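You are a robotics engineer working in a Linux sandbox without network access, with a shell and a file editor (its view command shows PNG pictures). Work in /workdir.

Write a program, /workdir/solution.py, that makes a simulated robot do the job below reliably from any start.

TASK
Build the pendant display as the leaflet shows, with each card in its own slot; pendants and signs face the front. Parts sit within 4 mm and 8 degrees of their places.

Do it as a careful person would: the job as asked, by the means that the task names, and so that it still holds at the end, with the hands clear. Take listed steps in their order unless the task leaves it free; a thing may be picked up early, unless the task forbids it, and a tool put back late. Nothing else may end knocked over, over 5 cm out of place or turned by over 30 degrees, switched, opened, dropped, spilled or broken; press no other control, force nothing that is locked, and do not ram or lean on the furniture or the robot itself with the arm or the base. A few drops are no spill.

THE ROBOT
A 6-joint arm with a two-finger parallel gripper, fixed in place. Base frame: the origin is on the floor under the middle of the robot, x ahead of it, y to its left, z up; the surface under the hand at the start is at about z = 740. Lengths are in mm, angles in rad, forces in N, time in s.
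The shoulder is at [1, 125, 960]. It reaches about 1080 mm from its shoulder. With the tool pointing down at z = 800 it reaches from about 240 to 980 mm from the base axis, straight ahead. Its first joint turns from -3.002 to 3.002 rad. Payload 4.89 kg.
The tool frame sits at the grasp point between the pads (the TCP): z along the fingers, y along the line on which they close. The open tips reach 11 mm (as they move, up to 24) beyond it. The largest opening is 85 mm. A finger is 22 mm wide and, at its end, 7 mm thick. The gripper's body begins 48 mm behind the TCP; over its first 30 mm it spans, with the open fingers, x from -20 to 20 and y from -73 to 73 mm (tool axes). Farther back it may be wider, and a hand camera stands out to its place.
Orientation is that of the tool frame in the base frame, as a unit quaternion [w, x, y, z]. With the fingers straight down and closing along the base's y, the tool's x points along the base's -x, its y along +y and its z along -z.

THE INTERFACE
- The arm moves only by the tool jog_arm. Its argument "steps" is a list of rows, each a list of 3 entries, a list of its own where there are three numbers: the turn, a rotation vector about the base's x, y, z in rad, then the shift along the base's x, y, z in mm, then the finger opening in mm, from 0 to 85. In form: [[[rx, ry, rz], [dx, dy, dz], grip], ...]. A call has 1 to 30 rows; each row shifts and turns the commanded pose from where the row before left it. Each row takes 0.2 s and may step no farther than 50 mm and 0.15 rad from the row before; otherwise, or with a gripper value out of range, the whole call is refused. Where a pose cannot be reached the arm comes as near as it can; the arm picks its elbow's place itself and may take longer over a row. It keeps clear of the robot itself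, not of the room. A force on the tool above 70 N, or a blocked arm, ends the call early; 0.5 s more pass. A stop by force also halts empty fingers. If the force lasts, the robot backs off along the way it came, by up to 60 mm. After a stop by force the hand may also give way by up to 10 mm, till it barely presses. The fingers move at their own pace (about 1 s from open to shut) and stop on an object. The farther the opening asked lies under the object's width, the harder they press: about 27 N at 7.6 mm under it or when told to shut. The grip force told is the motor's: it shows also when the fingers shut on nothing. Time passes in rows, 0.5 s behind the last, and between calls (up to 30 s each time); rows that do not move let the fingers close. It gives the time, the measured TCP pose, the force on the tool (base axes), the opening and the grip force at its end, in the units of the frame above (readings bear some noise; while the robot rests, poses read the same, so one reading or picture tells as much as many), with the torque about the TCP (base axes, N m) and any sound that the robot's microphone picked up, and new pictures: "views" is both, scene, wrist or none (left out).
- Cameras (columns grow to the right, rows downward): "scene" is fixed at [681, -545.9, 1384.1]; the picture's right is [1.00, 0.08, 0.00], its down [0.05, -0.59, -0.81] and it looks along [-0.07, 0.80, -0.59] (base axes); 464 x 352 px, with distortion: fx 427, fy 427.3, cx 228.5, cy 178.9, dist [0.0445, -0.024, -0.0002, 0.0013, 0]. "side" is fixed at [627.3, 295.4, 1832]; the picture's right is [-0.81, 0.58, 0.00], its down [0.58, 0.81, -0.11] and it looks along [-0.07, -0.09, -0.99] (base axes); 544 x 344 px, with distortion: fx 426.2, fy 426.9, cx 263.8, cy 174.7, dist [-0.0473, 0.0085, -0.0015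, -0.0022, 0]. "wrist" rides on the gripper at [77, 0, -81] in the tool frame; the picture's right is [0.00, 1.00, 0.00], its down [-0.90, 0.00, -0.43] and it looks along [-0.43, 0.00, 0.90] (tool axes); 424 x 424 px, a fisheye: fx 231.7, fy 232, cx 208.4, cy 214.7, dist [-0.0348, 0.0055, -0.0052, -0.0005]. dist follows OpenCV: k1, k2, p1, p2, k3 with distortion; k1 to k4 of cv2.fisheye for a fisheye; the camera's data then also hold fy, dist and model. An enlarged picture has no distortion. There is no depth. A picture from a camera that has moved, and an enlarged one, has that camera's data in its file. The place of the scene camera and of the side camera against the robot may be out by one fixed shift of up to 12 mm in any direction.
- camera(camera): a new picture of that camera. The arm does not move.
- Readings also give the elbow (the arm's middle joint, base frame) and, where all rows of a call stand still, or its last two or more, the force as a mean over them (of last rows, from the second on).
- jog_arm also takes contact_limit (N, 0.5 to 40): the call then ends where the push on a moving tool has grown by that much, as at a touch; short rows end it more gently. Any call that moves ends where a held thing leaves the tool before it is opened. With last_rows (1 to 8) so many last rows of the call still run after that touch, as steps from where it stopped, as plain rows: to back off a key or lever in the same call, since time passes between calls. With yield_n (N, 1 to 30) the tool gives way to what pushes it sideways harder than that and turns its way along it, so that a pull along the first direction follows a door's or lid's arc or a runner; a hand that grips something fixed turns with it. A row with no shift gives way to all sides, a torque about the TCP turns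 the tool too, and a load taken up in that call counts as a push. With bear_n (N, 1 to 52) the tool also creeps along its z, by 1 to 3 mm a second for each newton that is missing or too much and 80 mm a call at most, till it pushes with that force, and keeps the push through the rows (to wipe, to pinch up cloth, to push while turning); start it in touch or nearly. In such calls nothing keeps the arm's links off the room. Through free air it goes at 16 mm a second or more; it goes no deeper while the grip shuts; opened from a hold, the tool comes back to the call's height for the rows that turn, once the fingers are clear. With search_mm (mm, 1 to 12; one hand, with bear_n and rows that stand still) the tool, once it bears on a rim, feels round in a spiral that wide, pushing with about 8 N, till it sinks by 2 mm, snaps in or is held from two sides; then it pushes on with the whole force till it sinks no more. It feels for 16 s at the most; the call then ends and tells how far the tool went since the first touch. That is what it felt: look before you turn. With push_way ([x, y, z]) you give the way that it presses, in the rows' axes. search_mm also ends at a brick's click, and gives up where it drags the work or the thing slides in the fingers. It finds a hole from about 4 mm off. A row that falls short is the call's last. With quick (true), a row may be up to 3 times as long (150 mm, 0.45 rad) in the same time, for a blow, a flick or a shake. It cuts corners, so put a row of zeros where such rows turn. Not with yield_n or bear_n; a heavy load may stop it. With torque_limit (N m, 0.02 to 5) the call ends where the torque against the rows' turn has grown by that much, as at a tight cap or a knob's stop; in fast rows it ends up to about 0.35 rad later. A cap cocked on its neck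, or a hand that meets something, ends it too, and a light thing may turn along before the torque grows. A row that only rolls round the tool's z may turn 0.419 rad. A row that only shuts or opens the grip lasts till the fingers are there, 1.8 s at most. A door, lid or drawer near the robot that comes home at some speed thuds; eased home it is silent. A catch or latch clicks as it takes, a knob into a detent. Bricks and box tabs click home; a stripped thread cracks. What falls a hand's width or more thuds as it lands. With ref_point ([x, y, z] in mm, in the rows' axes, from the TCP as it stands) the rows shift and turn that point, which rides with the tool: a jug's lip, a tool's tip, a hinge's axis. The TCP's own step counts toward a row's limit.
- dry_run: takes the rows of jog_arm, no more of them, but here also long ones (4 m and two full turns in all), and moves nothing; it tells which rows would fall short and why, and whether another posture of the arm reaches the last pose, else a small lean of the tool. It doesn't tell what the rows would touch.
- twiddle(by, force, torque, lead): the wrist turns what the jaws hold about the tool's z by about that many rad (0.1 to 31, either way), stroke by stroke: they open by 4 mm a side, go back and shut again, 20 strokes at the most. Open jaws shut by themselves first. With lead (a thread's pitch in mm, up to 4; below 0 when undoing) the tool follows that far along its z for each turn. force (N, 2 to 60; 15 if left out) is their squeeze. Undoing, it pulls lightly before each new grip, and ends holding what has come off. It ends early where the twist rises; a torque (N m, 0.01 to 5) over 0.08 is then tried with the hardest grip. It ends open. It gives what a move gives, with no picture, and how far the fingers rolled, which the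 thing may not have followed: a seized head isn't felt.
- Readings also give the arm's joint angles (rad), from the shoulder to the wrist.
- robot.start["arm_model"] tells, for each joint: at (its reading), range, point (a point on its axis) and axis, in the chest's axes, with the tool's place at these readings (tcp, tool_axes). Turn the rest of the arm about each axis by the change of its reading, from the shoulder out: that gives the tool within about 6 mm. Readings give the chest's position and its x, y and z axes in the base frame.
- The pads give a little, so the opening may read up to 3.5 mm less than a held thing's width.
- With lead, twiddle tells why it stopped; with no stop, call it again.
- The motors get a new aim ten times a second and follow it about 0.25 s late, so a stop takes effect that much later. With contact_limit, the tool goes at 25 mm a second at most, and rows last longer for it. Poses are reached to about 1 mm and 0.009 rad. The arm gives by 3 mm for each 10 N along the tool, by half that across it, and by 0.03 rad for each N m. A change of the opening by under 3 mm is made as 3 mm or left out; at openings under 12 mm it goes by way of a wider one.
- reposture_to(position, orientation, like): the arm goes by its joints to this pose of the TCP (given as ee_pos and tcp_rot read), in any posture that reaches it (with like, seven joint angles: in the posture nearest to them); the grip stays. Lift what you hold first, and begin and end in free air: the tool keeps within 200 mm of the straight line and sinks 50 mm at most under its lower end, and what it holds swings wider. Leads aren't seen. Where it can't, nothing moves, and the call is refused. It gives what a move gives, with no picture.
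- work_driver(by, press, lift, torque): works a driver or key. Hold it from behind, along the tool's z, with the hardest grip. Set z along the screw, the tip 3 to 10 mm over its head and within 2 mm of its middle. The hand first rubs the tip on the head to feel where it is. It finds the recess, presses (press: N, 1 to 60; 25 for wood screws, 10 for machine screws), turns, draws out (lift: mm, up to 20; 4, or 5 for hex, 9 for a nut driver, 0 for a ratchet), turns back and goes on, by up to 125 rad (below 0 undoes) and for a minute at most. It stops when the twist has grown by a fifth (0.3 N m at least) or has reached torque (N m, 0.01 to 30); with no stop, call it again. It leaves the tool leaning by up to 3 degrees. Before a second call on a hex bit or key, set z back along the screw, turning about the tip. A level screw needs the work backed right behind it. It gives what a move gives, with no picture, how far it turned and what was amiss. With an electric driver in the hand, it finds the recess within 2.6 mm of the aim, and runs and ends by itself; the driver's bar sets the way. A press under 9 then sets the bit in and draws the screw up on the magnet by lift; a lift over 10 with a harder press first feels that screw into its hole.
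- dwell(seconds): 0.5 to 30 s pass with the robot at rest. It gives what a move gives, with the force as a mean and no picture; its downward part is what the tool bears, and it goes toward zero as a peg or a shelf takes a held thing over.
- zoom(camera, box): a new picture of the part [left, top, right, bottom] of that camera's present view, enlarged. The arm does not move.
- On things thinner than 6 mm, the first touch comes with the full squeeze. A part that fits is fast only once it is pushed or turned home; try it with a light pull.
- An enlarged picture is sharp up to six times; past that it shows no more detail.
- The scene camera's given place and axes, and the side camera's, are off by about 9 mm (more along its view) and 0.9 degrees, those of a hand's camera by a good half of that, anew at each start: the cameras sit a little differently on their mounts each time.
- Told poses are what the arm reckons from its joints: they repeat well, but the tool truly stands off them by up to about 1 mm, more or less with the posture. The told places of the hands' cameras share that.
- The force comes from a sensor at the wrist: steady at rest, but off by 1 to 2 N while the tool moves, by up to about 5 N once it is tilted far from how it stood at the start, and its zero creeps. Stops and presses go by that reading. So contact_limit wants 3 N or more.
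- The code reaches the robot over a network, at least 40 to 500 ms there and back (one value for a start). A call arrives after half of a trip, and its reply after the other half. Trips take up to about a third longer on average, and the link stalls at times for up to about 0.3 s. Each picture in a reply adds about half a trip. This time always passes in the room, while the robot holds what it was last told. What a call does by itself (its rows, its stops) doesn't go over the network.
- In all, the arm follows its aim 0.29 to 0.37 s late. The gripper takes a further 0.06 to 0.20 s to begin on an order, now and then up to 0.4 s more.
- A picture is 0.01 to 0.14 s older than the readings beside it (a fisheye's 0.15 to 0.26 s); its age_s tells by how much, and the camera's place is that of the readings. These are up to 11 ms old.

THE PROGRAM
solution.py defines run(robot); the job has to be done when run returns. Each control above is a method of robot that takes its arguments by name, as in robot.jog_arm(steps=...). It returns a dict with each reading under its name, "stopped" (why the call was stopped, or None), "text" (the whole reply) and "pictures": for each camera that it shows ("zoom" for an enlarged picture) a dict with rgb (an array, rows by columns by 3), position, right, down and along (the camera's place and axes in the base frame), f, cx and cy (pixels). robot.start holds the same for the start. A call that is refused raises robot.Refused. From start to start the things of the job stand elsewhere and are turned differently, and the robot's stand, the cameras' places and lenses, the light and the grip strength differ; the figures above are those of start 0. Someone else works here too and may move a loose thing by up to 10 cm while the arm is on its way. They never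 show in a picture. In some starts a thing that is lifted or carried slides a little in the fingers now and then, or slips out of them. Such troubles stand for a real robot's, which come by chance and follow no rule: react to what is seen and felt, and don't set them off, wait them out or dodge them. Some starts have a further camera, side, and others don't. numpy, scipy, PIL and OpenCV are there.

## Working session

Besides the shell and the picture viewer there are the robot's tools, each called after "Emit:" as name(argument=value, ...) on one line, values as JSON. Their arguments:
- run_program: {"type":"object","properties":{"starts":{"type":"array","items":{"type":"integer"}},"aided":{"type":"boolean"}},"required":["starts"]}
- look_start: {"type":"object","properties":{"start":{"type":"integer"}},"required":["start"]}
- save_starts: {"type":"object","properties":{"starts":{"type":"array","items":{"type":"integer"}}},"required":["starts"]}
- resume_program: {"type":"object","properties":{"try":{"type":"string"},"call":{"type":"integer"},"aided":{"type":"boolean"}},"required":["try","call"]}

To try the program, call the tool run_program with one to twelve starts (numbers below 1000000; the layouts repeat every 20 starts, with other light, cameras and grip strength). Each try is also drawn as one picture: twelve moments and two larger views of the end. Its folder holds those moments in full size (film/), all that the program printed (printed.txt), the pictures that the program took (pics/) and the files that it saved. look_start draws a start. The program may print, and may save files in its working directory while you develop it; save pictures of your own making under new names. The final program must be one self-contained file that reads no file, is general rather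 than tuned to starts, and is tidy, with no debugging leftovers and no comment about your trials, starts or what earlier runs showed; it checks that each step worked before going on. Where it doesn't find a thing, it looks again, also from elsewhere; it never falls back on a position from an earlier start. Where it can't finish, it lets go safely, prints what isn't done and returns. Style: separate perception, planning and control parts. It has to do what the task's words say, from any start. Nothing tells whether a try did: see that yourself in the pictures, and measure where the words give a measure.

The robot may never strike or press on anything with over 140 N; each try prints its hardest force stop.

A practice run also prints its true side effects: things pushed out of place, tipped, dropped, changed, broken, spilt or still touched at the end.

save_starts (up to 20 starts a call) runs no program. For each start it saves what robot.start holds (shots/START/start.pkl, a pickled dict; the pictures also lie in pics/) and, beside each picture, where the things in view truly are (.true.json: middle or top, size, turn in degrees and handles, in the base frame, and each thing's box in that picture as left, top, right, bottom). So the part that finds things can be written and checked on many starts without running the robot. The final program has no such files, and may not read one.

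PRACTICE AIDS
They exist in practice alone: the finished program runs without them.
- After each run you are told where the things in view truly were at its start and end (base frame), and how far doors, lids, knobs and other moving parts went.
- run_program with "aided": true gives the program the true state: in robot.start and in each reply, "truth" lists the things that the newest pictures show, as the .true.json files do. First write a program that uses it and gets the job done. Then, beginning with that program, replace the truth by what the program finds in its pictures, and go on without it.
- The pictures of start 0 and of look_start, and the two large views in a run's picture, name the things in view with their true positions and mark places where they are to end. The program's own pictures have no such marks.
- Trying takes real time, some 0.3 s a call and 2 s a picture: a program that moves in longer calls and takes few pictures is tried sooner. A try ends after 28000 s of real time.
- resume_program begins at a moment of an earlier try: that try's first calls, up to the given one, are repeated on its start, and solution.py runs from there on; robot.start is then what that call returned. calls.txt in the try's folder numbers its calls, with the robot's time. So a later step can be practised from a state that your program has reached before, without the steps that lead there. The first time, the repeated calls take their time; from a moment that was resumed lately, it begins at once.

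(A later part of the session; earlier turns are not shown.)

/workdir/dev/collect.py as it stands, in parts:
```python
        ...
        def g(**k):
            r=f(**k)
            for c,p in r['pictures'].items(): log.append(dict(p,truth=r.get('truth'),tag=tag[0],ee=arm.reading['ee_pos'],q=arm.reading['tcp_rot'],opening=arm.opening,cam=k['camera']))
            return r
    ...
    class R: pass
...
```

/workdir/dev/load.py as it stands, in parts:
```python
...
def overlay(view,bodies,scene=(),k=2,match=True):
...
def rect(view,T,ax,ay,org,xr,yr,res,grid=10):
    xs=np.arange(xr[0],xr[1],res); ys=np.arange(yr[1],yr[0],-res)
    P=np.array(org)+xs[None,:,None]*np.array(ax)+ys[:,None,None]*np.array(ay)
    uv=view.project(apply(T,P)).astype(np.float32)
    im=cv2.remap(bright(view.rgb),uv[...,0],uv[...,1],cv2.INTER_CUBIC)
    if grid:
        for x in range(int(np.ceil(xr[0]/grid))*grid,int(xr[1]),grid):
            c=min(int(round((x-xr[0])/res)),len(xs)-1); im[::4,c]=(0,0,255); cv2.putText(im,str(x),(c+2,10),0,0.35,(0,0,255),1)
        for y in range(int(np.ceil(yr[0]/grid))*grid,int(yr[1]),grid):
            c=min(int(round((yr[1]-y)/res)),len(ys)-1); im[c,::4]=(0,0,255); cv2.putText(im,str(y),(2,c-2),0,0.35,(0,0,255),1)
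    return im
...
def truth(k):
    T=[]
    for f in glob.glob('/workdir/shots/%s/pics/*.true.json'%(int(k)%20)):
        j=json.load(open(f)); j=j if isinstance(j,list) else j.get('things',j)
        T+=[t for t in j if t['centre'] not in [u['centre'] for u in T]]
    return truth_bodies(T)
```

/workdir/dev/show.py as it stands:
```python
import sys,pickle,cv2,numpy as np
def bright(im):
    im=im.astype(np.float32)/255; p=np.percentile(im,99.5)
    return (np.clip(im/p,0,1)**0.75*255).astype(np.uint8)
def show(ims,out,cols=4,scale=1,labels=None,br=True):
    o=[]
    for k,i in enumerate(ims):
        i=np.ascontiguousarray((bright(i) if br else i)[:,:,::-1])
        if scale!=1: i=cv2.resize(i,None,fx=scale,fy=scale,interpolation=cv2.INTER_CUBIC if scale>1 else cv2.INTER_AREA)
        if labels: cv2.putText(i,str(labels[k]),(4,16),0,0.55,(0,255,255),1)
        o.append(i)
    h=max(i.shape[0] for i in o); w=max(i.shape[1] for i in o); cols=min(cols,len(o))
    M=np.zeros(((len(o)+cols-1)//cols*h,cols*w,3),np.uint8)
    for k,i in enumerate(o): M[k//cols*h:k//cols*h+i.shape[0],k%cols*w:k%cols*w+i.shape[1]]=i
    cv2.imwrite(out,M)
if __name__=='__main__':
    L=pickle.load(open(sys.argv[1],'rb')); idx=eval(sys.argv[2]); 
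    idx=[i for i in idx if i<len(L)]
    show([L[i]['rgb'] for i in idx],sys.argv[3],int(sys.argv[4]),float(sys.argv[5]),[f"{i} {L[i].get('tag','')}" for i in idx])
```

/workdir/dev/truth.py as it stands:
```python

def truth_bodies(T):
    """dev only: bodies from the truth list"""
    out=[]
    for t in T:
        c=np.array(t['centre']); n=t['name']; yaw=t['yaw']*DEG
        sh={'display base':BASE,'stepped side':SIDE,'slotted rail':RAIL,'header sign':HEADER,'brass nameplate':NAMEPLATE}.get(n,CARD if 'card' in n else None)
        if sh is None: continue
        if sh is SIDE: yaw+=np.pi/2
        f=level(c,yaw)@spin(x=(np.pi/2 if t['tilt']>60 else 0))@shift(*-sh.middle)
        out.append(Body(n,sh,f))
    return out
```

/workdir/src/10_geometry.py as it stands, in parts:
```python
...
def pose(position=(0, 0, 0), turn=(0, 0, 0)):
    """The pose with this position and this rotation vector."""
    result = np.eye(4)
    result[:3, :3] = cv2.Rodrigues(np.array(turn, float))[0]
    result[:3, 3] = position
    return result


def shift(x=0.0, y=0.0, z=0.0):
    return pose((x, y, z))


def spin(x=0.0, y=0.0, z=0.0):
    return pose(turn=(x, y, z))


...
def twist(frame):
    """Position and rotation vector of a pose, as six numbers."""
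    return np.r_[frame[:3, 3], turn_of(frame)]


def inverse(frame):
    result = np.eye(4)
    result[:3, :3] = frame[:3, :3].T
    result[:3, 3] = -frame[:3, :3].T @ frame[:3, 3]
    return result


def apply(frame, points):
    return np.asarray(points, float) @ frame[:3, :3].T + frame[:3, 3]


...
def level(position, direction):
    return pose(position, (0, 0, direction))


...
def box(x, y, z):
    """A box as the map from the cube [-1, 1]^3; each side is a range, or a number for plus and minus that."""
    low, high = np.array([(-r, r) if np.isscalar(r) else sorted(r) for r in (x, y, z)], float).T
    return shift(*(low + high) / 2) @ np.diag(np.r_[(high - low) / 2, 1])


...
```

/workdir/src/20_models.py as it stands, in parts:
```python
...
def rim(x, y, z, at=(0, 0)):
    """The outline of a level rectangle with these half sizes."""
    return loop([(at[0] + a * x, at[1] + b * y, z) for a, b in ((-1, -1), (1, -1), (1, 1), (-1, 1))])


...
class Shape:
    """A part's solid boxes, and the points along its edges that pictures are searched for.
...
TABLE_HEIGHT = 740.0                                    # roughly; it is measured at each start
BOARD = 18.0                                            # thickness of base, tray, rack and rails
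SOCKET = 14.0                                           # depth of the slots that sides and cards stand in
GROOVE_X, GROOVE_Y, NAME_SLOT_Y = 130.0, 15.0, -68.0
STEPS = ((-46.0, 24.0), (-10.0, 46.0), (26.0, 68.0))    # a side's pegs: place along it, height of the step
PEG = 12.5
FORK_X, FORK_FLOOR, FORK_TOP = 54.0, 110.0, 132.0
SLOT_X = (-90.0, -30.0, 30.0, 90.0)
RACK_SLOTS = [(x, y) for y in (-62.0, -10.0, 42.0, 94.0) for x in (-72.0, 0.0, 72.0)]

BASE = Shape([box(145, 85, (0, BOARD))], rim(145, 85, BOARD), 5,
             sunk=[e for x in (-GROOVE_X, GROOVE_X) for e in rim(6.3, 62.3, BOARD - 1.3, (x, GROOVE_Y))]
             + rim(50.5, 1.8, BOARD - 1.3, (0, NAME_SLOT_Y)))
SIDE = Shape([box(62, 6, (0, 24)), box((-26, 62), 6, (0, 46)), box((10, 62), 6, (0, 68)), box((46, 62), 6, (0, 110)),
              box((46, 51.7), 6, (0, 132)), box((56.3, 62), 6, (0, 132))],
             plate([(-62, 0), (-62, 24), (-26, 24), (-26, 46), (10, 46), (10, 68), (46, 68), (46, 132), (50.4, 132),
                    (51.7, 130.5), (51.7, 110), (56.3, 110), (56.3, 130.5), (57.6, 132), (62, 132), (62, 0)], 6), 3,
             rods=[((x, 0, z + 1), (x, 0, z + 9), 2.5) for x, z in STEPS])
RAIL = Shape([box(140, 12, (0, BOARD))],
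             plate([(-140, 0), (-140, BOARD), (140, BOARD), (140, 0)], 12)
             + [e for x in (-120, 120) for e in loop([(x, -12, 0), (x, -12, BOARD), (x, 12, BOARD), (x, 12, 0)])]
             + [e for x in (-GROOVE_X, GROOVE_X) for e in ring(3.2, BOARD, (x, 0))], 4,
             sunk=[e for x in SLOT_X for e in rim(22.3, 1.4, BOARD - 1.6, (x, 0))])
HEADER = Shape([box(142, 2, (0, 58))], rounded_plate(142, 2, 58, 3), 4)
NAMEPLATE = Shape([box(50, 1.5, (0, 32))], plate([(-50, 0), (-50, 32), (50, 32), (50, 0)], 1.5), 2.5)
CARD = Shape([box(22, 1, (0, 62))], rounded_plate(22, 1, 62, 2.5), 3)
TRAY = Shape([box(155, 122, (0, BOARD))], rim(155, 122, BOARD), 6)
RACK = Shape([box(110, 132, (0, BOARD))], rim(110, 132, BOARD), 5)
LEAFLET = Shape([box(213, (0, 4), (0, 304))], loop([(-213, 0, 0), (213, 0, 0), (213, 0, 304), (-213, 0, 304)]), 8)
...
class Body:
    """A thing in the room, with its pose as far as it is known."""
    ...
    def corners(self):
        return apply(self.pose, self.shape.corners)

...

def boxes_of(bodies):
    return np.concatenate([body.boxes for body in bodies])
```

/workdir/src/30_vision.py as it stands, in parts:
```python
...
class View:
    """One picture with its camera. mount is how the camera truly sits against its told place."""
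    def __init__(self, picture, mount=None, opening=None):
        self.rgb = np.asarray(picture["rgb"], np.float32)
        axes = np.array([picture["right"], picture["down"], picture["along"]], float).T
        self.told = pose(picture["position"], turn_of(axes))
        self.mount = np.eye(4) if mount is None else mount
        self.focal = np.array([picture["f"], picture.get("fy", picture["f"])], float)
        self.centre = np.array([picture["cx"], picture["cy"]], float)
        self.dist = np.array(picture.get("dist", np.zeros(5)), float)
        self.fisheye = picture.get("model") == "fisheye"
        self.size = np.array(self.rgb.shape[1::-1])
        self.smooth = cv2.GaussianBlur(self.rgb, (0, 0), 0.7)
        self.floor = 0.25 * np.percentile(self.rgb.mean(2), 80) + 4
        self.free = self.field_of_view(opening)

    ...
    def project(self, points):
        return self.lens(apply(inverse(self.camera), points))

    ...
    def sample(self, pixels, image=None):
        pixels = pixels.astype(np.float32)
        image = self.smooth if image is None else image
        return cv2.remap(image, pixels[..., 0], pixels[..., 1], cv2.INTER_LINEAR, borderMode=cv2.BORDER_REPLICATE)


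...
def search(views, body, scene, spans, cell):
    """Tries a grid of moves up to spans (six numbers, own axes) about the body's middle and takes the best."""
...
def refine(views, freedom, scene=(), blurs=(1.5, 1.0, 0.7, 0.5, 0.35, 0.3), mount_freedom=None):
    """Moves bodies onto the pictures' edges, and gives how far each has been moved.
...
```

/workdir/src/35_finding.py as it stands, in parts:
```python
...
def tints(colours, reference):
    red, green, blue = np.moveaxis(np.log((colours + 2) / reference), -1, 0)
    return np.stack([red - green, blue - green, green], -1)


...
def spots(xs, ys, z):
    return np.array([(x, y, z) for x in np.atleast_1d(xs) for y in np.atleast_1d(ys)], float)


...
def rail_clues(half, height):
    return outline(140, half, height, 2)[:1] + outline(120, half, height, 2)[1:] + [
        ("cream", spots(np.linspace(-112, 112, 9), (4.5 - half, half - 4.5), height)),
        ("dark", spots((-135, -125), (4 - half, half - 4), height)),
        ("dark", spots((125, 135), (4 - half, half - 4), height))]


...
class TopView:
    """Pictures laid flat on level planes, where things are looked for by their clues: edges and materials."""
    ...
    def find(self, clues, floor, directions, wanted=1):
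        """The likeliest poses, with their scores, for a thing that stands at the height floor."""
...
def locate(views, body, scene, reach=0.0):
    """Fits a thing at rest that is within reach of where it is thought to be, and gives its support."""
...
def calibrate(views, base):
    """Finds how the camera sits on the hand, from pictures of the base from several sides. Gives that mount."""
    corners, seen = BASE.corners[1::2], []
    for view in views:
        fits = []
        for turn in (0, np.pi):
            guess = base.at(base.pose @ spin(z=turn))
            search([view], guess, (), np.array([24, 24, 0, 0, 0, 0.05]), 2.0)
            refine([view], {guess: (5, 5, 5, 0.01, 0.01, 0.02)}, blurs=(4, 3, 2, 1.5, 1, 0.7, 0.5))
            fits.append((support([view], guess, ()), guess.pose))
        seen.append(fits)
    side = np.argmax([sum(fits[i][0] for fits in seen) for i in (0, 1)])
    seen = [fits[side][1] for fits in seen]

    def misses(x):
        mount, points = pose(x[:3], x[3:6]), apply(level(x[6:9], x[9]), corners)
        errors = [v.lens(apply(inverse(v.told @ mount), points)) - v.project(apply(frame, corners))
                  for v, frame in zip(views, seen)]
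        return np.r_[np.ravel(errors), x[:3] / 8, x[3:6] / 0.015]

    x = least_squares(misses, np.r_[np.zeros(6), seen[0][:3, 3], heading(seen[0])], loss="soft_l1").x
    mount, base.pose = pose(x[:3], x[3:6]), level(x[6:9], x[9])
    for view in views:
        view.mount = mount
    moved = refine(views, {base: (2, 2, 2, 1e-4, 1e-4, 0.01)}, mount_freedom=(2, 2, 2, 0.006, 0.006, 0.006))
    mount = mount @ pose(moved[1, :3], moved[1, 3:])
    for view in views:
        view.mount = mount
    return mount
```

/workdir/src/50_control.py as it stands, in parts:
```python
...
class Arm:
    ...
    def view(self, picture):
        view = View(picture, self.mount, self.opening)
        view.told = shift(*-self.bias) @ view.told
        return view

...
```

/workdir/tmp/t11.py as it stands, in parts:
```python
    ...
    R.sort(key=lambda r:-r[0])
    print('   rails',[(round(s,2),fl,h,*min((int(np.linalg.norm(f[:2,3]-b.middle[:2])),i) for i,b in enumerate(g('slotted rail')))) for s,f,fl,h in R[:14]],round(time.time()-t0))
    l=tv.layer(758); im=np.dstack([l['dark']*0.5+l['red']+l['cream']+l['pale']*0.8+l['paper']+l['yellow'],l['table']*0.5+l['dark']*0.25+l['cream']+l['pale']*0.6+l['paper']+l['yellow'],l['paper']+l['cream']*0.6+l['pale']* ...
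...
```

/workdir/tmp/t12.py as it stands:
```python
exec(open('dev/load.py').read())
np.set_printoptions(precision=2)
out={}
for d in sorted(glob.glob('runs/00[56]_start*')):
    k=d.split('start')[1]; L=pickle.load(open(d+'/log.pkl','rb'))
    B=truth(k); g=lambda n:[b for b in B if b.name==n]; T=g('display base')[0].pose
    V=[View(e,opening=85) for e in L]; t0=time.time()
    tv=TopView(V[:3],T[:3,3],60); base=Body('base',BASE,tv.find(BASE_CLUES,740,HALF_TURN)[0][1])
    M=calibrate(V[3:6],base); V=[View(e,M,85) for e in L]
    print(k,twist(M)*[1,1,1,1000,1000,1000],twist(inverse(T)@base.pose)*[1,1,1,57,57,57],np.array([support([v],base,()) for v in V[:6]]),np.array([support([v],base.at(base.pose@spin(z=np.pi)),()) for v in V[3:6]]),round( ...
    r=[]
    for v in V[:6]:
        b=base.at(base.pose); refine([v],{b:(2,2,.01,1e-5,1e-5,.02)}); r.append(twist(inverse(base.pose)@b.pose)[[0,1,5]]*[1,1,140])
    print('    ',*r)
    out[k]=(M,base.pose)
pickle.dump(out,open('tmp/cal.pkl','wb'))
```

```bash
cd /workdir && cat > tmp/t13.py <<'E'
exec(open('dev/load.py').read())
np.set_printoptions(precision=2)
C=pickle.load(open('tmp/cal.pkl','rb'))
for d in sorted(glob.glob('runs/00[56]_start*')):
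    k=d.split('start')[1]; L=pickle.load(open(d+'/log.pkl','rb'))
    M,T=C[k]; r=[]
    for e in L[:3]:
        v=View(e,M,85); b=Body('b',BASE,T); refine([v],{b:(3,3,3,1e-5,1e-5,.02)},blurs=(3,2,1,.5,.3)); 
        r.append((v.project(apply(b.pose,BASE.corners[1::2]))-v.project(apply(T,BASE.corners[1::2]))).mean(0))
    print(k,*r,[ (round(e['f']),round(e['cx'],2),round(e['cy'],2)) for e in (L[0],L[3],L[4])])
L=pickle.load(open('runs/006_start8/log.pkl','rb')); M,T=C['8']
ims=[overlay(View(e,M,85),[Body('b',BASE,T)],k=1) for e in L[3:6]]
L=pickle.load(open('runs/006_start13/log.pkl','rb')); M,T=C['13']
ims+=[overlay(View(e,M,85),[Body('b',BASE,T)],k=1) for e in L[3:6]]
show(ims,'tmp/a.png',3,1,br=False)
E
python3 tmp/t13.py
```

```text
0 [-0.59 -1.11] [-0.61 -0.59] [-0.67 -0.21] [(232, 208.4, 214.7), (352, 208.7, 228.1), (378, 241.5, 268.1)]
1 [-1.   -1.25] [-0.82 -0.68] [-0.79  0.16] [(232, 208.4, 214.7), (352, 221.2, 231.1), (346, 217.7, 246.6)]
10 [-0.52 -0.94] [-0.6  -0.52] [-0.53 -0.08] [(232, 208.4, 214.7), (363, 207.0, 221.0), (422, 170.5, 272.1)]
13 [-1.1  -0.92] [-1.67 -1.17] [-1.63 -1.11] [(232, 208.4, 214.7), (362, 217.4, 229.7), (342, 204.1, 257.1)]
15 [-0.54 -0.56] [-0.23 -0.6 ] [ 0.15 -0.41] [(232, 208.4, 214.7), (357, 219.9, 230.4), (340, 209.3, 254.6)]
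2 [-0.37 -0.42] [-0.54 -0.35] [-0.69 -0.05] [(232, 208.4, 214.7), (362, 205.3, 230.2), (361, 232.8, 264.3)]
3 [-0.67 -1.18] [-0.65 -0.58] [-0.68  0.08] [(232, 208.4, 214.7), (353, 221.4, 230.0), (344, 216.1, 248.8)]
8 [-1.04  0.45] [-0.84  0.32] [0.97 0.27] [(232, 208.4, 214.7), (352, 222.0, 232.9), (346, 218.2, 247.1)]
```

View /workdir/tmp/a.png

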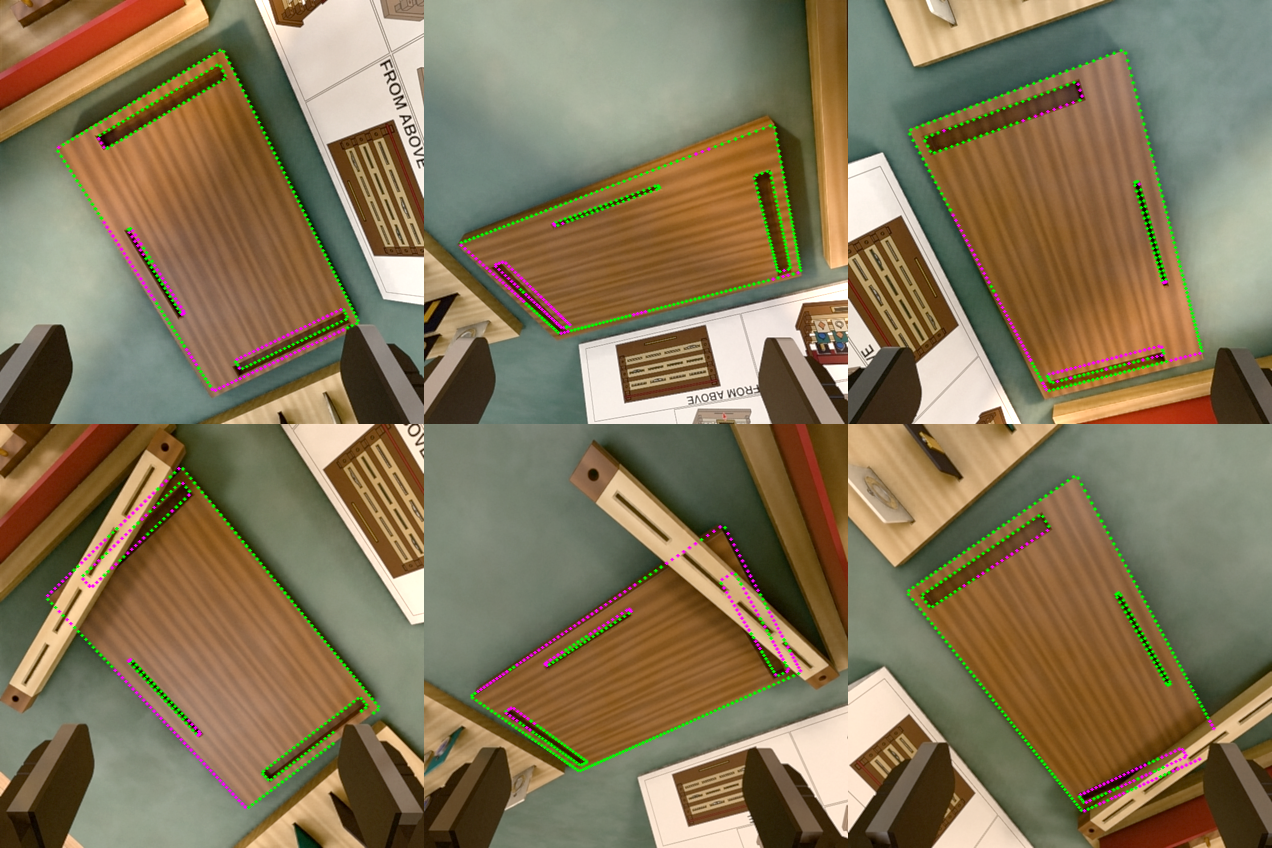

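```bash
cd /workdir && python3 - <<'E'
s=open('src/30_vision.py').read()
s=s.replace('self.centre = np.array([picture["cx"], picture["cy"]], float)','self.centre = np.array([picture["cx"], picture["cy"]]) - 0.5')
open('src/30_vision.py','w').write(s)
s=open('src/20_models.py').read()
s=s.replace("rim(145, 85, BOARD), 5,","rim(145, 85, BOARD) + rim(145, 85, 0), 5,").replace("rim(155, 122, BOARD), 6)","rim(155, 122, BOARD) + rim(155, 122, 0), 6)").replace("rim(110, 132, BOARD), 5)","rim(110, 132, BOARD) + rim(110, 132, 0), 5)")
open('src/20_models.py','w').write(s)
s=open('src/35_finding.py').read()
s=s.replace('''            search([view], guess, (), np.array([24, 24, 0, 0, 0, 0.05]), 2.0)
            refine([view], {guess: (5, 5, 5, 0.01, 0.01, 0.02)}, blurs=(4, 3, 2, 1.5, 1, 0.7, 0.5))
''','''            search([view], guess, (), np.array([28, 28, 16, 0, 0, 0.05]), 4.0)
            search([view], guess, (), np.array([4, 4, 8, 0.025, 0.015, 0.015]), 2.0)
            refine([view], {guess: (5, 5, 5, 0.02, 0.02, 0.02)}, blurs=(2.5, 2, 1.5, 1, 0.7, 0.5))
''')
open('src/35_finding.py','w').write(s)
E
python3 tmp/t12.py
```

```text
0 [-2.76  7.18 11.51  3.33  0.69 -7.45] [ 1.05 -0.16  0.21 -0.    0.    0.61] [0.89 0.91 0.79 0.93 0.85 0.74] [0.73 0.72 0.58] 3.3
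     [-0.45  0.17 -0.02] [ 0.36  0.49 -0.07] [ 1.64  0.22 -0.09] [ 0.07 -0.01 -0.  ] [-0.05 -0.07 -0.03] [-0.    0.01  0.08]
1 [-0.37  2.34  2.2  10.55  1.3   3.69] [ 1.84 -0.13  0.61  0.   -0.   -0.64] [0.77 0.9  0.87 0.87 0.9  0.87] [0.74 0.77 0.69] 2.7
     [ 2.15 -1.81 -0.02] [ 1.28 -0.26 -0.07] [ 0.93  1.13 -0.09] [ 0.03 -0.05 -0.05] [-0.04  0.13 -0.07] [ 0.26 -0.02  0.12]
10 [ -0.09   4.48  -0.89   6.45 -10.79   0.86] [-1.93  0.48  1.52  0.    0.   -0.58] [0.8  0.91 0.94 0.86 0.91 0.79] [0.7  0.78 0.64] 3.2
     [0.74 1.78 0.22] [ 0.16  0.97 -0.14] [-0.27  0.32 -0.18] [ 0.03 -0.02 -0.02] [-0.06 -0.06  0.03] [-0.04  0.06 -0.04]
13 [-0.83 -2.17 -7.02 -4.46  0.69 -3.56] [-0.65  0.43  0.03  0.    0.    0.2 ] [0.68 0.77 0.69 0.76 0.81 0.79] [0.63 0.68 0.62] 2.6
     [-0.73  0.7  -0.27] [ 0.33 -0.24 -0.19] [-1.04 -0.73 -0.61] [-0.02 -0.04 -0.05] [-0.06 -0.03 -0.09] [-0.02 -0.01  0.13]
15 [-3.27  0.78  1.18 -5.62 -0.22  2.08] [-1.27 -0.51  0.85  0.    0.    0.18] [0.81 0.82 0.8  0.85 0.92 0.84] [0.72 0.79 0.67] 2.9
     [ 0.55 -0.57 -0.33] [ 0.35 -0.59 -0.17] [-0.65 -0.28 -0.3 ] [ 0.01  0.08 -0.05] [ 0.07 -0.15 -0.09] [-0.17  0.    0.13]
2 [-7.02 -1.32  0.53 -3.   -1.09  7.14] [ 0.88 -0.5   2.63  0.   -0.    0.09] [0.88 0.9  0.74 0.93 0.89 0.77] [0.74 0.76 0.61] 3.1
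     [0.43 0.62 0.03] [ 0.39  0.52 -0.02] [-0.22  0.73 -0.1 ] [-0.05  0.05  0.09] [ 0.12  0.03 -0.07] [ 0.   -0.12 -0.03]
3 [-0.8   3.48  5.01 -2.88 -2.86  6.71] [ 0.55  0.87  0.54  0.   -0.   -0.48] [0.79 0.92 0.88 0.93 0.95 0.86] [0.75 0.81 0.7 ] 2.9
     [ 1.35 -1.78  0.12] [ 0.93 -0.16 -0.23] [ 0.83  1.05 -0.16] [ 0.01  0.12 -0.01] [ 0.12 -0.09 -0.15] [-0.08 -0.03  0.17]
8 [ 3.88 -5.32  6.37  8.92  3.72 -2.62] [ 0.17 -1.22  0.89  0.    0.   -0.33] [0.75 0.84 0.72 0.88 0.93 0.93] [0.75 0.79 0.73] 2.9
     [ 0.26 -0.4   0.42] [ 0.51 -0.71  0.15] [-0.37 -1.15  0.45] [ 0.01 -0.07 -0.02] [-0.06 -0.04 -0.14] [-0.01 -0.01  0.14]
```

```bash
cd /workdir && cat > tmp/t14.py <<'E'
exec(open('dev/load.py').read())
np.set_printoptions(precision=2)
C=pickle.load(open('tmp/cal.pkl','rb')); ims=[]
for d in sorted(glob.glob('runs/00[56]_start*')):
    k=d.split('start')[1]; L=pickle.load(open(d+'/log.pkl','rb')); t0=time.time()
    M,T=C[k]; V=[View(e,M,85) for e in L]; z=T[2,3]; B=truth(k); g=lambda n:[b for b in B if b.name==n]
    tv=TopView(V[:3],T[:3,3],560); base=Body('base',BASE,T)
    tray=Body('tray',TRAY,tv.find(TRAY_CLUES,z,HALF_TURN)[0][1]); rack=Body('rack',RACK,tv.find(RACK_CLUES,z,HALF_TURN)[0][1])
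    W=V[:3]+V[6:8]
    print(k,'tray',round(locate(W,tray,[base],7),2),'rack',round(locate(W,rack,[base],7),2))
    H=[Body('h',HEADER,tray.pose@spin(z=a)@shift(0,-102,4)@spin(z=np.pi)) for a in (0,np.pi)]
    sc=[locate(W,h,[tray],4) for h in H]; i=np.argmax(sc); tray.pose=tray.pose@spin(z=np.pi*i); h=H[i]
    S=[Body('s',SIDE,tray.pose@shift(x,-52,4)) for x in (-76,76)]
    ss=[locate(W,s,[tray,h]+S,4) for s in S]
    print('   header',np.array(sc),twist(inverse(tray.pose)@h.pose@spin(z=np.pi)),'sides',np.array(ss),*[twist(inverse(tray.pose)@s.pose)[[0,1,5]] for s in S])
    r=[]
    for a in (0,np.pi):
        cards=[Body('c',CARD,rack.pose@spin(z=a)@shift(x,y,4)) for x,y in RACK_SLOTS]
        r.append((np.mean([locate([V[2],V[6]],c,[rack]+cards) for c in cards]),a,cards))
    r.sort(key=lambda q:-q[0]); rack.pose=rack.pose@spin(z=r[0][1]); cards=r[0][2]
    n=Body('n',NAMEPLATE,rack.pose@shift(0,-110,17)); sn=locate([V[2],V[6]],n,[rack],4)
    o=np.array([twist(inverse(rack.pose@shift(x,y,4))@c.pose) for c,(x,y) in zip(cards,RACK_SLOTS)])
    print('   cards',round(r[0][0],2),round(r[1][0],2),o.mean(0),o.std(0),'name',round(sn,2),twist(inverse(rack.pose)@n.pose))
    scene=[base,tray,rack,h]+S; R=[]
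    for fl in (z,z+18):
        for half,hh in ((12,18),(9,24)):
            for s,f in tv.find(rail_clues(half,hh),fl,HALF_TURN,4):
                b=Body('rail',RAIL,f if hh==18 else f@shift(0,9,12)@spin(x=np.pi/2))
                R.append((locate(V[:6]+V[7:8],b,scene,6),s,round(fl-z),hh,b))
    R.sort(key=lambda r:-r[0])
    print('   rails',[(round(q,2),round(s,2),fl,hh,*min((int(np.linalg.norm(b.middle-t.middle)),i) for i,t in enumerate(g('slotted rail')))) for q,s,fl,hh,b in R[:9]],round(time.time()-t0))
    if k in '10 15 8'.split(): ims+=[overlay(V[7],[tray,h]+S+[r[-1] for r in R[:3]],k=1.5),overlay(V[6],cards+[n,rack],k=1.5)]
show(ims[:4],'tmp/a.png',2,1,br=False)
E
python3 tmp/t14.py 2>&1 | sed 's/np.float32//g;s/np.float64//g;s/(\([0-9.]*\))/\1/g'
```

```text
0 tray 0.88 rack 0.9
   header [0.7  0.46] [  -0.3  -102.71    5.     -0.02   -0.      0.  ] sides [0.74 0.66] [-75.84 -51.95   0.  ] [ 76.05 -51.31  -0.  ]
   cards 0.83 0.27 [ 0.07 -0.8   0.13  0.03  0.    0.  ] [0.3  0.83 0.15 0.02 0.   0.01] name 0.9 [   0.31 -110.71   17.2     0.02    0.     -0.  ]
   rails [(0.83, 0.56, 0, 18, 2, 2), (0.81, 0.73, 18, 18, 1, 1), (0.78, 0.62, 0, 18, 2, 0), (0.74, 0.52, 0, 24, 16, 1), (0.61, 0.65, 0, 24, 5, 0), (0.58, 0.63, 0, 24, 4, 2), (0.57, 0.48, 0, 18, 16, 1), (0.53, 0.73, 18, 24, 4, 1), (0.5, 0.38, 18, 24, 22, 0)] 11
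1 tray 0.84 rack 0.87
   header [0.72 0.44] [   0.74 -103.39    4.16   -0.02   -0.     -0.  ] sides [0.72 0.68] [-75.37 -51.84  -0.01] [ 76.89 -52.41  -0.  ]
   cards 0.83 0.28 [-0.42 -1.25  0.15  0.02  0.    0.  ] [0.25 1.   0.09 0.02 0.   0.01] name 0.9 [  -0.42 -110.03   16.95    0.04    0.     -0.  ]
   rails [(0.88, 0.64, 18, 18, 2, 0), (0.86, 0.68, 18, 18, 1, 1), (0.86, 0.64, 18, 18, 2, 2), (0.69, 0.52, 0, 24, 15, 1), (0.68, 0.5, 0, 24, 14, 2), (0.67, 0.69, 18, 24, 7, 2), (0.65, 0.45, 0, 18, 15, 0), (0.62, 0.42, 0, 18, 16, 2), (0.57, 0.73, 18, 24, 6, 1)] 10
10 tray 0.8 rack 0.91
   header [0.72 0.45] [   0.49 -102.78    3.49    0.     -0.      0.  ] sides [0.79 0.71] [-75.77 -52.83  -0.01] [ 76.25 -52.79  -0.01]
   cards 0.83 0.31 [-0.08 -1.45  0.18  0.01  0.    0.  ] [0.19 0.91 0.1  0.02 0.   0.01] name 0.9 [  -0.09 -110.53   16.91    0.02    0.     -0.  ]
   rails [(0.87, 0.62, 18, 18, 2, 0), (0.85, 0.66, 18, 18, 2, 1), (0.72, 0.49, 0, 24, 15, 0), (0.69, 0.45, 0, 24, 1, 2), (0.62, 0.69, 18, 24, 6, 0), (0.62, 0.51, 0, 24, 14, 1), (0.61, 0.43, 0, 18, 16, 0), (0.59, 0.73, 18, 24, 9, 1), (0.58, 0.39, 0, 18, 15, 1)] 10
13 tray 0.82 rack 0.84
   header [0.7  0.48] [  -0.17 -104.11    3.91   -0.03   -0.      0.01] sides [0.73 0.67] [-76.1  -51.92  -0.01] [ 75.74 -51.73  -0.01]
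   cards 0.81 0.3 [ 0.57 -1.14  0.2   0.02  0.    0.  ] [0.15 1.03 0.11 0.03 0.   0.01] name 0.87 [   0.72 -111.07   16.82    0.02   -0.      0.01]
   rails [(0.87, 0.51, 18, 18, 1, 2), (0.86, 0.63, 18, 18, 1, 1), (0.81, 0.49, 0, 24, 17, 0), (0.79, 0.57, 18, 18, 1, 0), (0.63, 0.45, 0, 24, 16, 1), (0.58, 0.67, 18, 24, 5, 0), (0.56, 0.36, 0, 18, 20, 1), (0.55, 0.44, 0, 24, 16, 2), (0.53, 0.68, 18, 24, 4, 1)] 11
15 tray 0.79 rack 0.89
   header [0.74 0.43] [   0.09 -103.43    4.21   -0.03   -0.      0.  ] sides [0.77 0.72] [-75.77 -52.22  -0.  ] [ 75.97 -52.17  -0.  ]
   cards 0.82 0.29 [ 0.02 -0.94  0.08  0.02  0.    0.  ] [0.26 1.32 0.11 0.03 0.   0.01] name 0.9 [   0.13 -110.65   16.82    0.02    0.     -0.  ]
   rails [(0.87, 0.65, 18, 18, 1, 1), (0.82, 0.61, 18, 18, 2, 0), (0.79, 0.46, 0, 24, 2, 2), (0.68, 0.5, 0, 24, 16, 1), (0.61, 0.5, 0, 24, 16, 0), (0.58, 0.69, 18, 24, 6, 0), (0.53, 0.7, 18, 24, 5, 1), (0.5, 0.53, 18, 24, 14, 1), (0.45, 0.46, 18, 18, 23, 1)] 9
2 tray 0.81 rack 0.85
   header [0.73 0.43] [   0.6  -103.07    3.75   -0.01   -0.     -0.  ] sides [0.71 0.64] [-75.46 -51.72  -0.01] [ 76.13 -52.04  -0.01]
   cards 0.84 0.25 [-0.08 -0.46 -0.07  0.03  0.    0.  ] [0.28 0.98 0.06 0.03 0.   0.01] name 0.89 [   0.12 -110.45   16.65    0.02    0.     -0.  ]
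   rails [(0.85, 0.66, 18, 18, 2, 1), (0.84, 0.64, 18, 18, 2, 2), (0.84, 0.61, 18, 18, 2, 0), (0.8, 0.45, 0, 18, 16, 0), (0.66, 0.5, 0, 24, 14, 1), (0.61, 0.72, 18, 24, 7, 2), (0.6, 0.51, 0, 24, 12, 2), (0.52, 0.49, 0, 24, 11, 0), (0.51, 0.73, 18, 24, 7, 1)] 9
3 tray 0.82 rack 0.84
   header [0.76 0.42] [   1.04 -102.79    3.96   -0.01    0.     -0.  ] sides [0.69 0.64] [-75.48 -51.98  -0.01] [ 76.47 -52.32  -0.  ]
   cards 0.81 0.27 [-0.35 -1.3   0.14  0.02 -0.    0.  ] [0.28 1.22 0.15 0.03 0.   0.01] name 0.87 [  -0.18 -110.19   16.91    0.03    0.      0.  ]
   rails [(0.89, 0.62, 18, 18, 2, 2), (0.88, 0.64, 18, 18, 1, 1), (0.85, 0.62, 18, 18, 1, 0), (0.84, 0.46, 0, 18, 18, 0), (0.7, 0.49, 0, 24, 16, 1), (0.63, 0.7, 18, 24, 6, 2), (0.63, 0.51, 0, 24, 14, 2), (0.59, 0.51, 0, 24, 14, 0), (0.59, 0.69, 18, 24, 5, 0)] 10
8 tray 0.79 rack 0.89
   header [0.79 0.42] [   0.1  -104.04    4.24   -0.04   -0.      0.01] sides [0.67 0.66] [-75.7  -51.99   0.  ] [ 76.58 -52.12   0.  ]
   cards 0.82 0.26 [ 0.01 -0.97  0.09  0.02  0.   -0.  ] [0.24 1.38 0.12 0.03 0.   0.01] name 0.88 [   0.06 -110.63   16.86    0.03    0.     -0.  ]
   rails [(0.86, 0.62, 18, 18, 1, 0), (0.86, 0.66, 18, 18, 1, 1), (0.83, 0.54, 18, 18, 1, 2), (0.81, 0.5, 0, 24, 17, 0), (0.7, 0.48, 0, 24, 16, 1), (0.64, 0.63, 18, 24, 6, 2), (0.61, 0.45, 0, 24, 14, 2), (0.56, 0.69, 18, 24, 6, 0), (0.53, 0.71, 18, 24, 6, 1)] 10
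```

View /workdir/tmp/a.png

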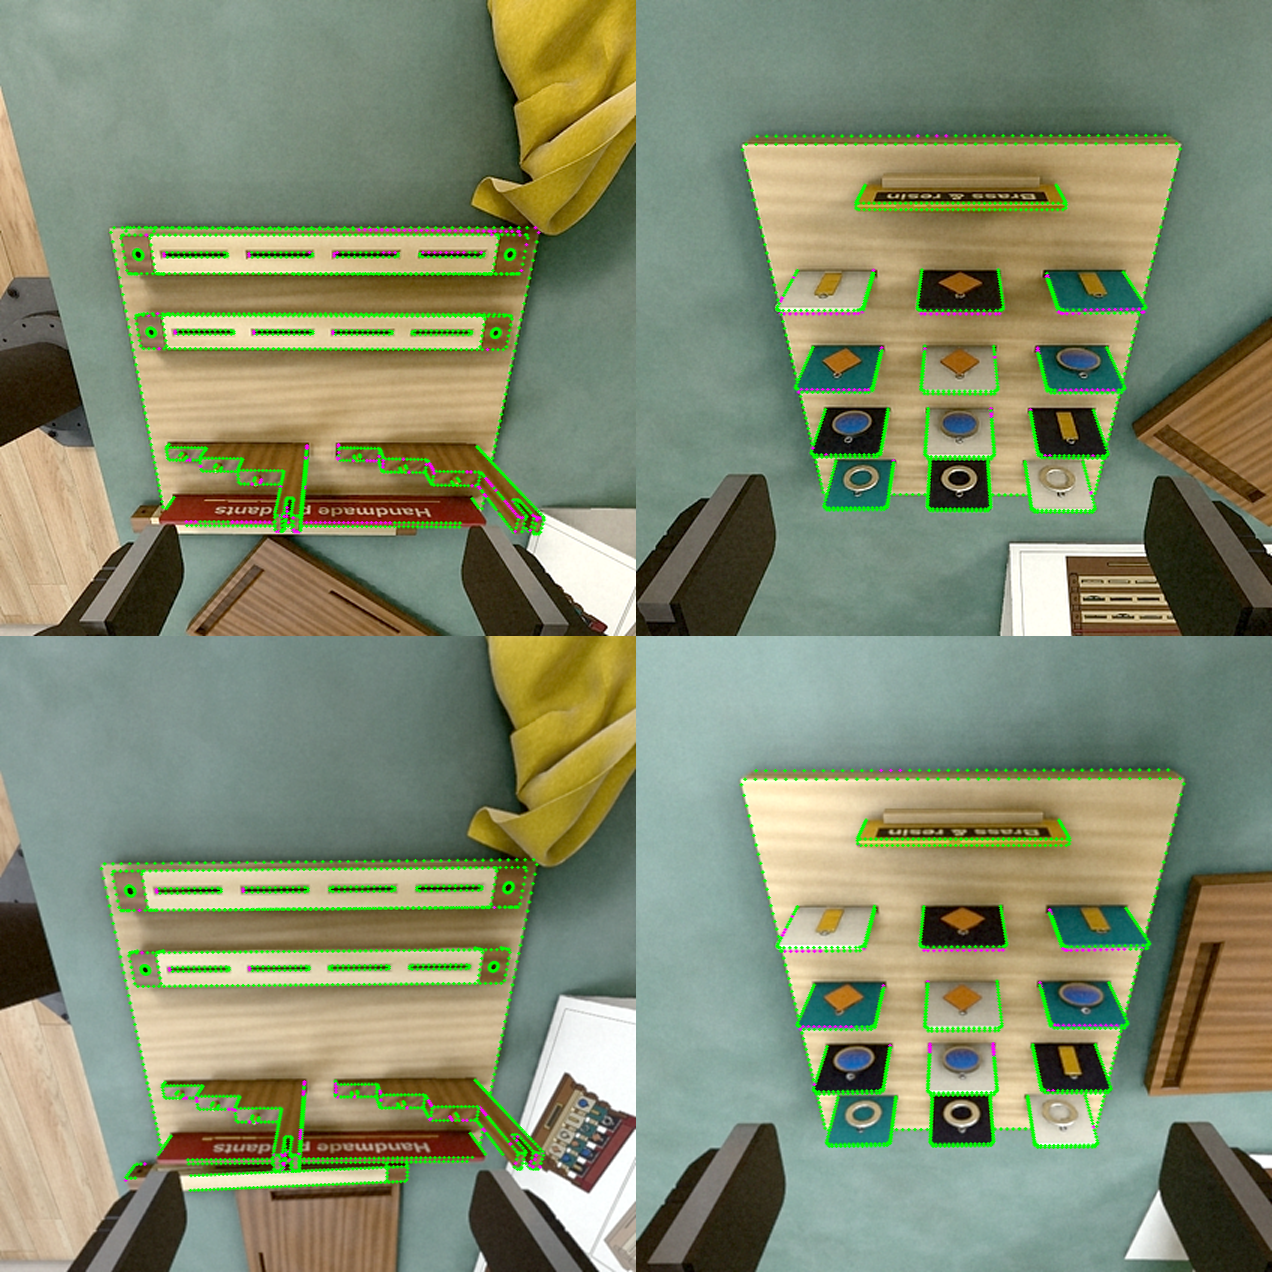

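```bash
cd /workdir && cat > src/25_leaflet.py <<'E'

# ======================================================================
# The leaflet: which part goes where, in the order of its steps
# ======================================================================

CARD_ROWS = (("top", "black", ("ring", "diamond", "round", "bar")),
             ("middle", "teal", ("bar", "ring", "diamond", "round")),
             ("bottom", "white", ("round", "bar", "ring", "diamond")))


class Seat:
    """A part's place in the display: its pose on the base, the seats that carry it, and how deep it engages."""

    def __init__(self, name, kind, frame, depth, carriers=()):
        self.name, self.kind, self.frame, self.depth, self.carriers = name, kind, frame, depth, carriers
        self.part = None

    def pose(self, base):
        """Where the part belongs, going by how its carriers truly stand."""
        frames = [seat.part.pose @ inverse(seat.frame) for seat in self.carriers] or [base.pose]
        left, right = apply(frames[0] @ self.frame, (-GROOVE_X, 0, 0)), apply(frames[-1] @ self.frame, (GROOVE_X, 0, 0))
        return level((left + right) / 2, np.arctan2(right[1] - left[1], right[0] - left[0]))


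def leaflet_seats():
    foot = BOARD - SOCKET
    sides = [Seat(name + " side", "side", level((x, GROOVE_Y, foot), np.pi / 2), SOCKET)
             for name, x in (("left", -GROOVE_X), ("right", GROOVE_X))]
    rails = {name: Seat(name + " rail", "rail", shift(0, GROOVE_Y + y, foot + z), PEG, sides)
             for name, (y, z) in zip(("bottom", "middle", "top"), STEPS)}
    cards = [Seat(f"{colour} {pendant} card", f"{colour} {pendant} card", rails[row].frame @ shift(x, 0, foot),
                  SOCKET, [rails[row]])
             for row, colour, pendants in CARD_ROWS for x, pendant in zip(SLOT_X, pendants)]
    signs = [Seat("nameplate", "nameplate", shift(0, NAME_SLOT_Y, foot), SOCKET),
             Seat("header", "header", shift(0, GROOVE_Y + FORK_X, foot + FORK_FLOOR), FORK_TOP - FORK_FLOOR, sides)]
    return sides + list(rails.values()) + cards + signs


class World:
    """What stands where, as last seen."""

    def __init__(self):
        self.table = TABLE_HEIGHT
        self.base = self.tray = self.rack = self.leaflet = None
        self.parts = []
        self.seats = leaflet_seats()

    @property
    def built(self):
        return [seat.part for seat in self.seats if seat.part]

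    @property
    def loose(self):
        return [part for part in self.parts if part not in self.built]

    def bodies(self, without=()):
        everything = [self.base, self.tray, self.rack, self.leaflet] + self.parts
        return [body for body in everything if body and body not in without]

    def slab(self, height):
        """Everything up to that height above the table, as one box."""
        return box(3000, 3000, (self.table - 100, self.table + height))[None]

    def obstacles(self, without=(), floor=0.0):
        return np.concatenate([self.slab(floor)] + [body.boxes for body in self.bodies(without)])
E
python3 - <<'E'
s=open('/workdir/src/20_models.py').read()
s=s.replace('''def boxes_of(bodies):''','''def joined(bodies):
    """Bodies that move as one, in the frame of the first."""
    shape = Shape([inverse(bodies[0].pose) @ boxes for boxes in boxes_of(bodies)], (), 1)
    frames = [inverse(bodies[0].pose) @ body.pose for body in bodies]
    shape.points = np.concatenate([apply(frame, b.shape.points) for frame, b in zip(frames, bodies)])
    shape.tangents = np.concatenate([b.shape.tangents @ frame[:3, :3].T for frame, b in zip(frames, bodies)])
    shape.radii = np.concatenate([body.shape.radii for body in bodies])
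    shape.depths = np.concatenate([body.shape.depths for body in bodies])
    return Body(bodies[0].name, shape, bodies[0].pose)


def boxes_of(bodies):''')
open('/workdir/src/20_models.py','w').write(s)
E
cat >> src/35_finding.py <<'E'


def colour_at(view, body, points):
    return np.median(view.sample(view.project(apply(body.pose, points))[None])[0], 0)


def card_misfits(view, card, reference):
    """How badly a card's face fits each name, by the card's colour and by its pendant's middle and flanks."""
    def face(xs, heights, y):
        return tints(colour_at(view, card, spots(xs, heights, y)[:, [0, 2, 1]]), reference)

    ground, middle, flanks = face((-16, -13, 13, 16), (48, 53), -1), face((-1, 1), (29, 31, 33), -3), face((-7, 7), 31, -3)
    colours = {"black": (0.25, 0.2, -1.6), "teal": (-1.2, 0.2, -0.4), "white": (0.33, 0.0, 0.4)}
    pendants = {"ring": (ground, None), "round": ((-0.4, 0.9, -0.2),) * 2, "diamond": ((0.95, -1.2, -0.1),) * 2,
                "bar": ((0.65, -1.6, 0.0), ground)}
    misfit = lambda seen, wanted: 0 if wanted is None else np.linalg.norm((seen - wanted) * (1, 0.5, 0.6))
    note("face", ground, middle, flanks)  # dev
    return {f"{colour} {pendant} card": misfit(ground, tint) + misfit(middle, centre) + 0.5 * misfit(flanks, sides)
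            for colour, tint in colours.items() for pendant, (centre, sides) in pendants.items()}


def name_cards(view, cards, reference):
    """Gives each card its name, using every name once. Tells how many were not each card's first choice."""
    table = [card_misfits(view, card, reference) for card in cards]
    names, costs = list(table[0]), np.array([list(row.values()) for row in table])
    choices = linear_sum_assignment(costs)[1]
    for card, choice in zip(cards, choices):
        card.name = names[choice]
    return int((choices != costs.argmin(1)).sum())
E
cat > tmp/t15.py <<'E'
exec(open('dev/load.py').read())
np.set_printoptions(precision=2)
F=[]
def note(*a): F.append(np.r_[a[1],a[2],a[3]])
C=pickle.load(open('tmp/cal.pkl','rb'))
for d in sorted(glob.glob('runs/00[56]_start*')):
    k=d.split('start')[1]; L=pickle.load(open(d+'/log.pkl','rb'))
    M,T=C[k]; V=[View(e,M,85) for e in L]; B=truth(k); g=lambda n:[b for b in B if b.name==n]
    rack=Body('rack',RACK,g('brass nameplate')[0].pose@shift(0,110,-17)); rack.pose[2,3]=T[2,3]; locate([V[2],V[6]],rack,[],6)
    cards=[Body('c',CARD,rack.pose@shift(x,y,4)) for x,y in RACK_SLOTS]
    for c in cards: locate([V[2],V[6]],c,[rack]+cards)
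    print(k,name_cards(V[6],cards,V[6].table_colour),V[6].table_colour,[c.name[:-5] for c in cards] if k=='0' else hash(tuple(c.name for c in cards))%1000)
F=np.array(F).reshape(8,12,9)
for c,m,s in zip(cards,F.mean(0),F.std(0)): print(c.name.ljust(20),m,s.max().round(2))
E
python3 tmp/t15.py
```

```text
0 0 [66.18 87.83 74.08] ['teal bar', 'black diamond', 'white bar', 'teal round', 'white diamond', 'teal diamond', 'black bar', 'white round', 'black round', 'white ring', 'black ring', 'teal ring']
1 0 [55.34 71.11 62.47] 85
10 0 [65.96 85.21 73.55] 85
13 0 [75.6  84.32 66.76] 85
15 0 [61.88 80.28 74.62] 85
2 0 [42.13 65.28 55.94] 85
3 0 [59.56 77.85 66.16] 85
8 0 [42.13 58.02 49.61] 85
teal bar card        [-1.58  0.08 -0.34  0.68 -2.56 -0.19 -0.85 -0.09 -0.71] 0.22
black diamond card   [ 0.52 -0.2  -2.21  0.92 -2.05 -0.43  0.87 -1.3  -0.57] 0.31
white bar card       [ 0.34 -0.04  0.56  0.65 -2.03  0.07  0.39 -0.15  0.24] 0.17
teal round card      [-1.72  0.11 -0.41 -0.15  0.8  -0.88 -0.02  0.76 -0.84] 0.28
white diamond card   [ 0.36 -0.08  0.32  0.95 -2.29 -0.43  0.81 -1.07 -0.37] 0.16
teal diamond card    [-1.56  0.09 -0.31  0.92 -2.03 -0.27  0.83 -1.22 -0.27] 0.13
black bar card       [ 0.41  0.09 -2.07  0.68 -2.93 -0.11  0.86 -0.9  -2.2 ] 0.31
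white round card     [ 0.34 -0.04  0.44 -0.46  0.84 -0.83 -0.34  0.81 -0.8 ] 0.2
black round card     [ 0.36  0.15 -2.2  -0.31  0.8  -0.73 -0.17  0.77 -0.71] 0.29
white ring card      [ 0.34 -0.01  0.61  0.35 -0.04  0.3   0.4  -0.17  0.19] 0.17
black ring card      [ 0.42  0.12 -1.96  0.41  0.05 -2.08  0.44 -0.26 -0.11] 0.29
teal ring card       [-1.49  0.13 -0.22 -0.87  0.12 -0.49  0.31 -0.17  0.01] 0.15
```

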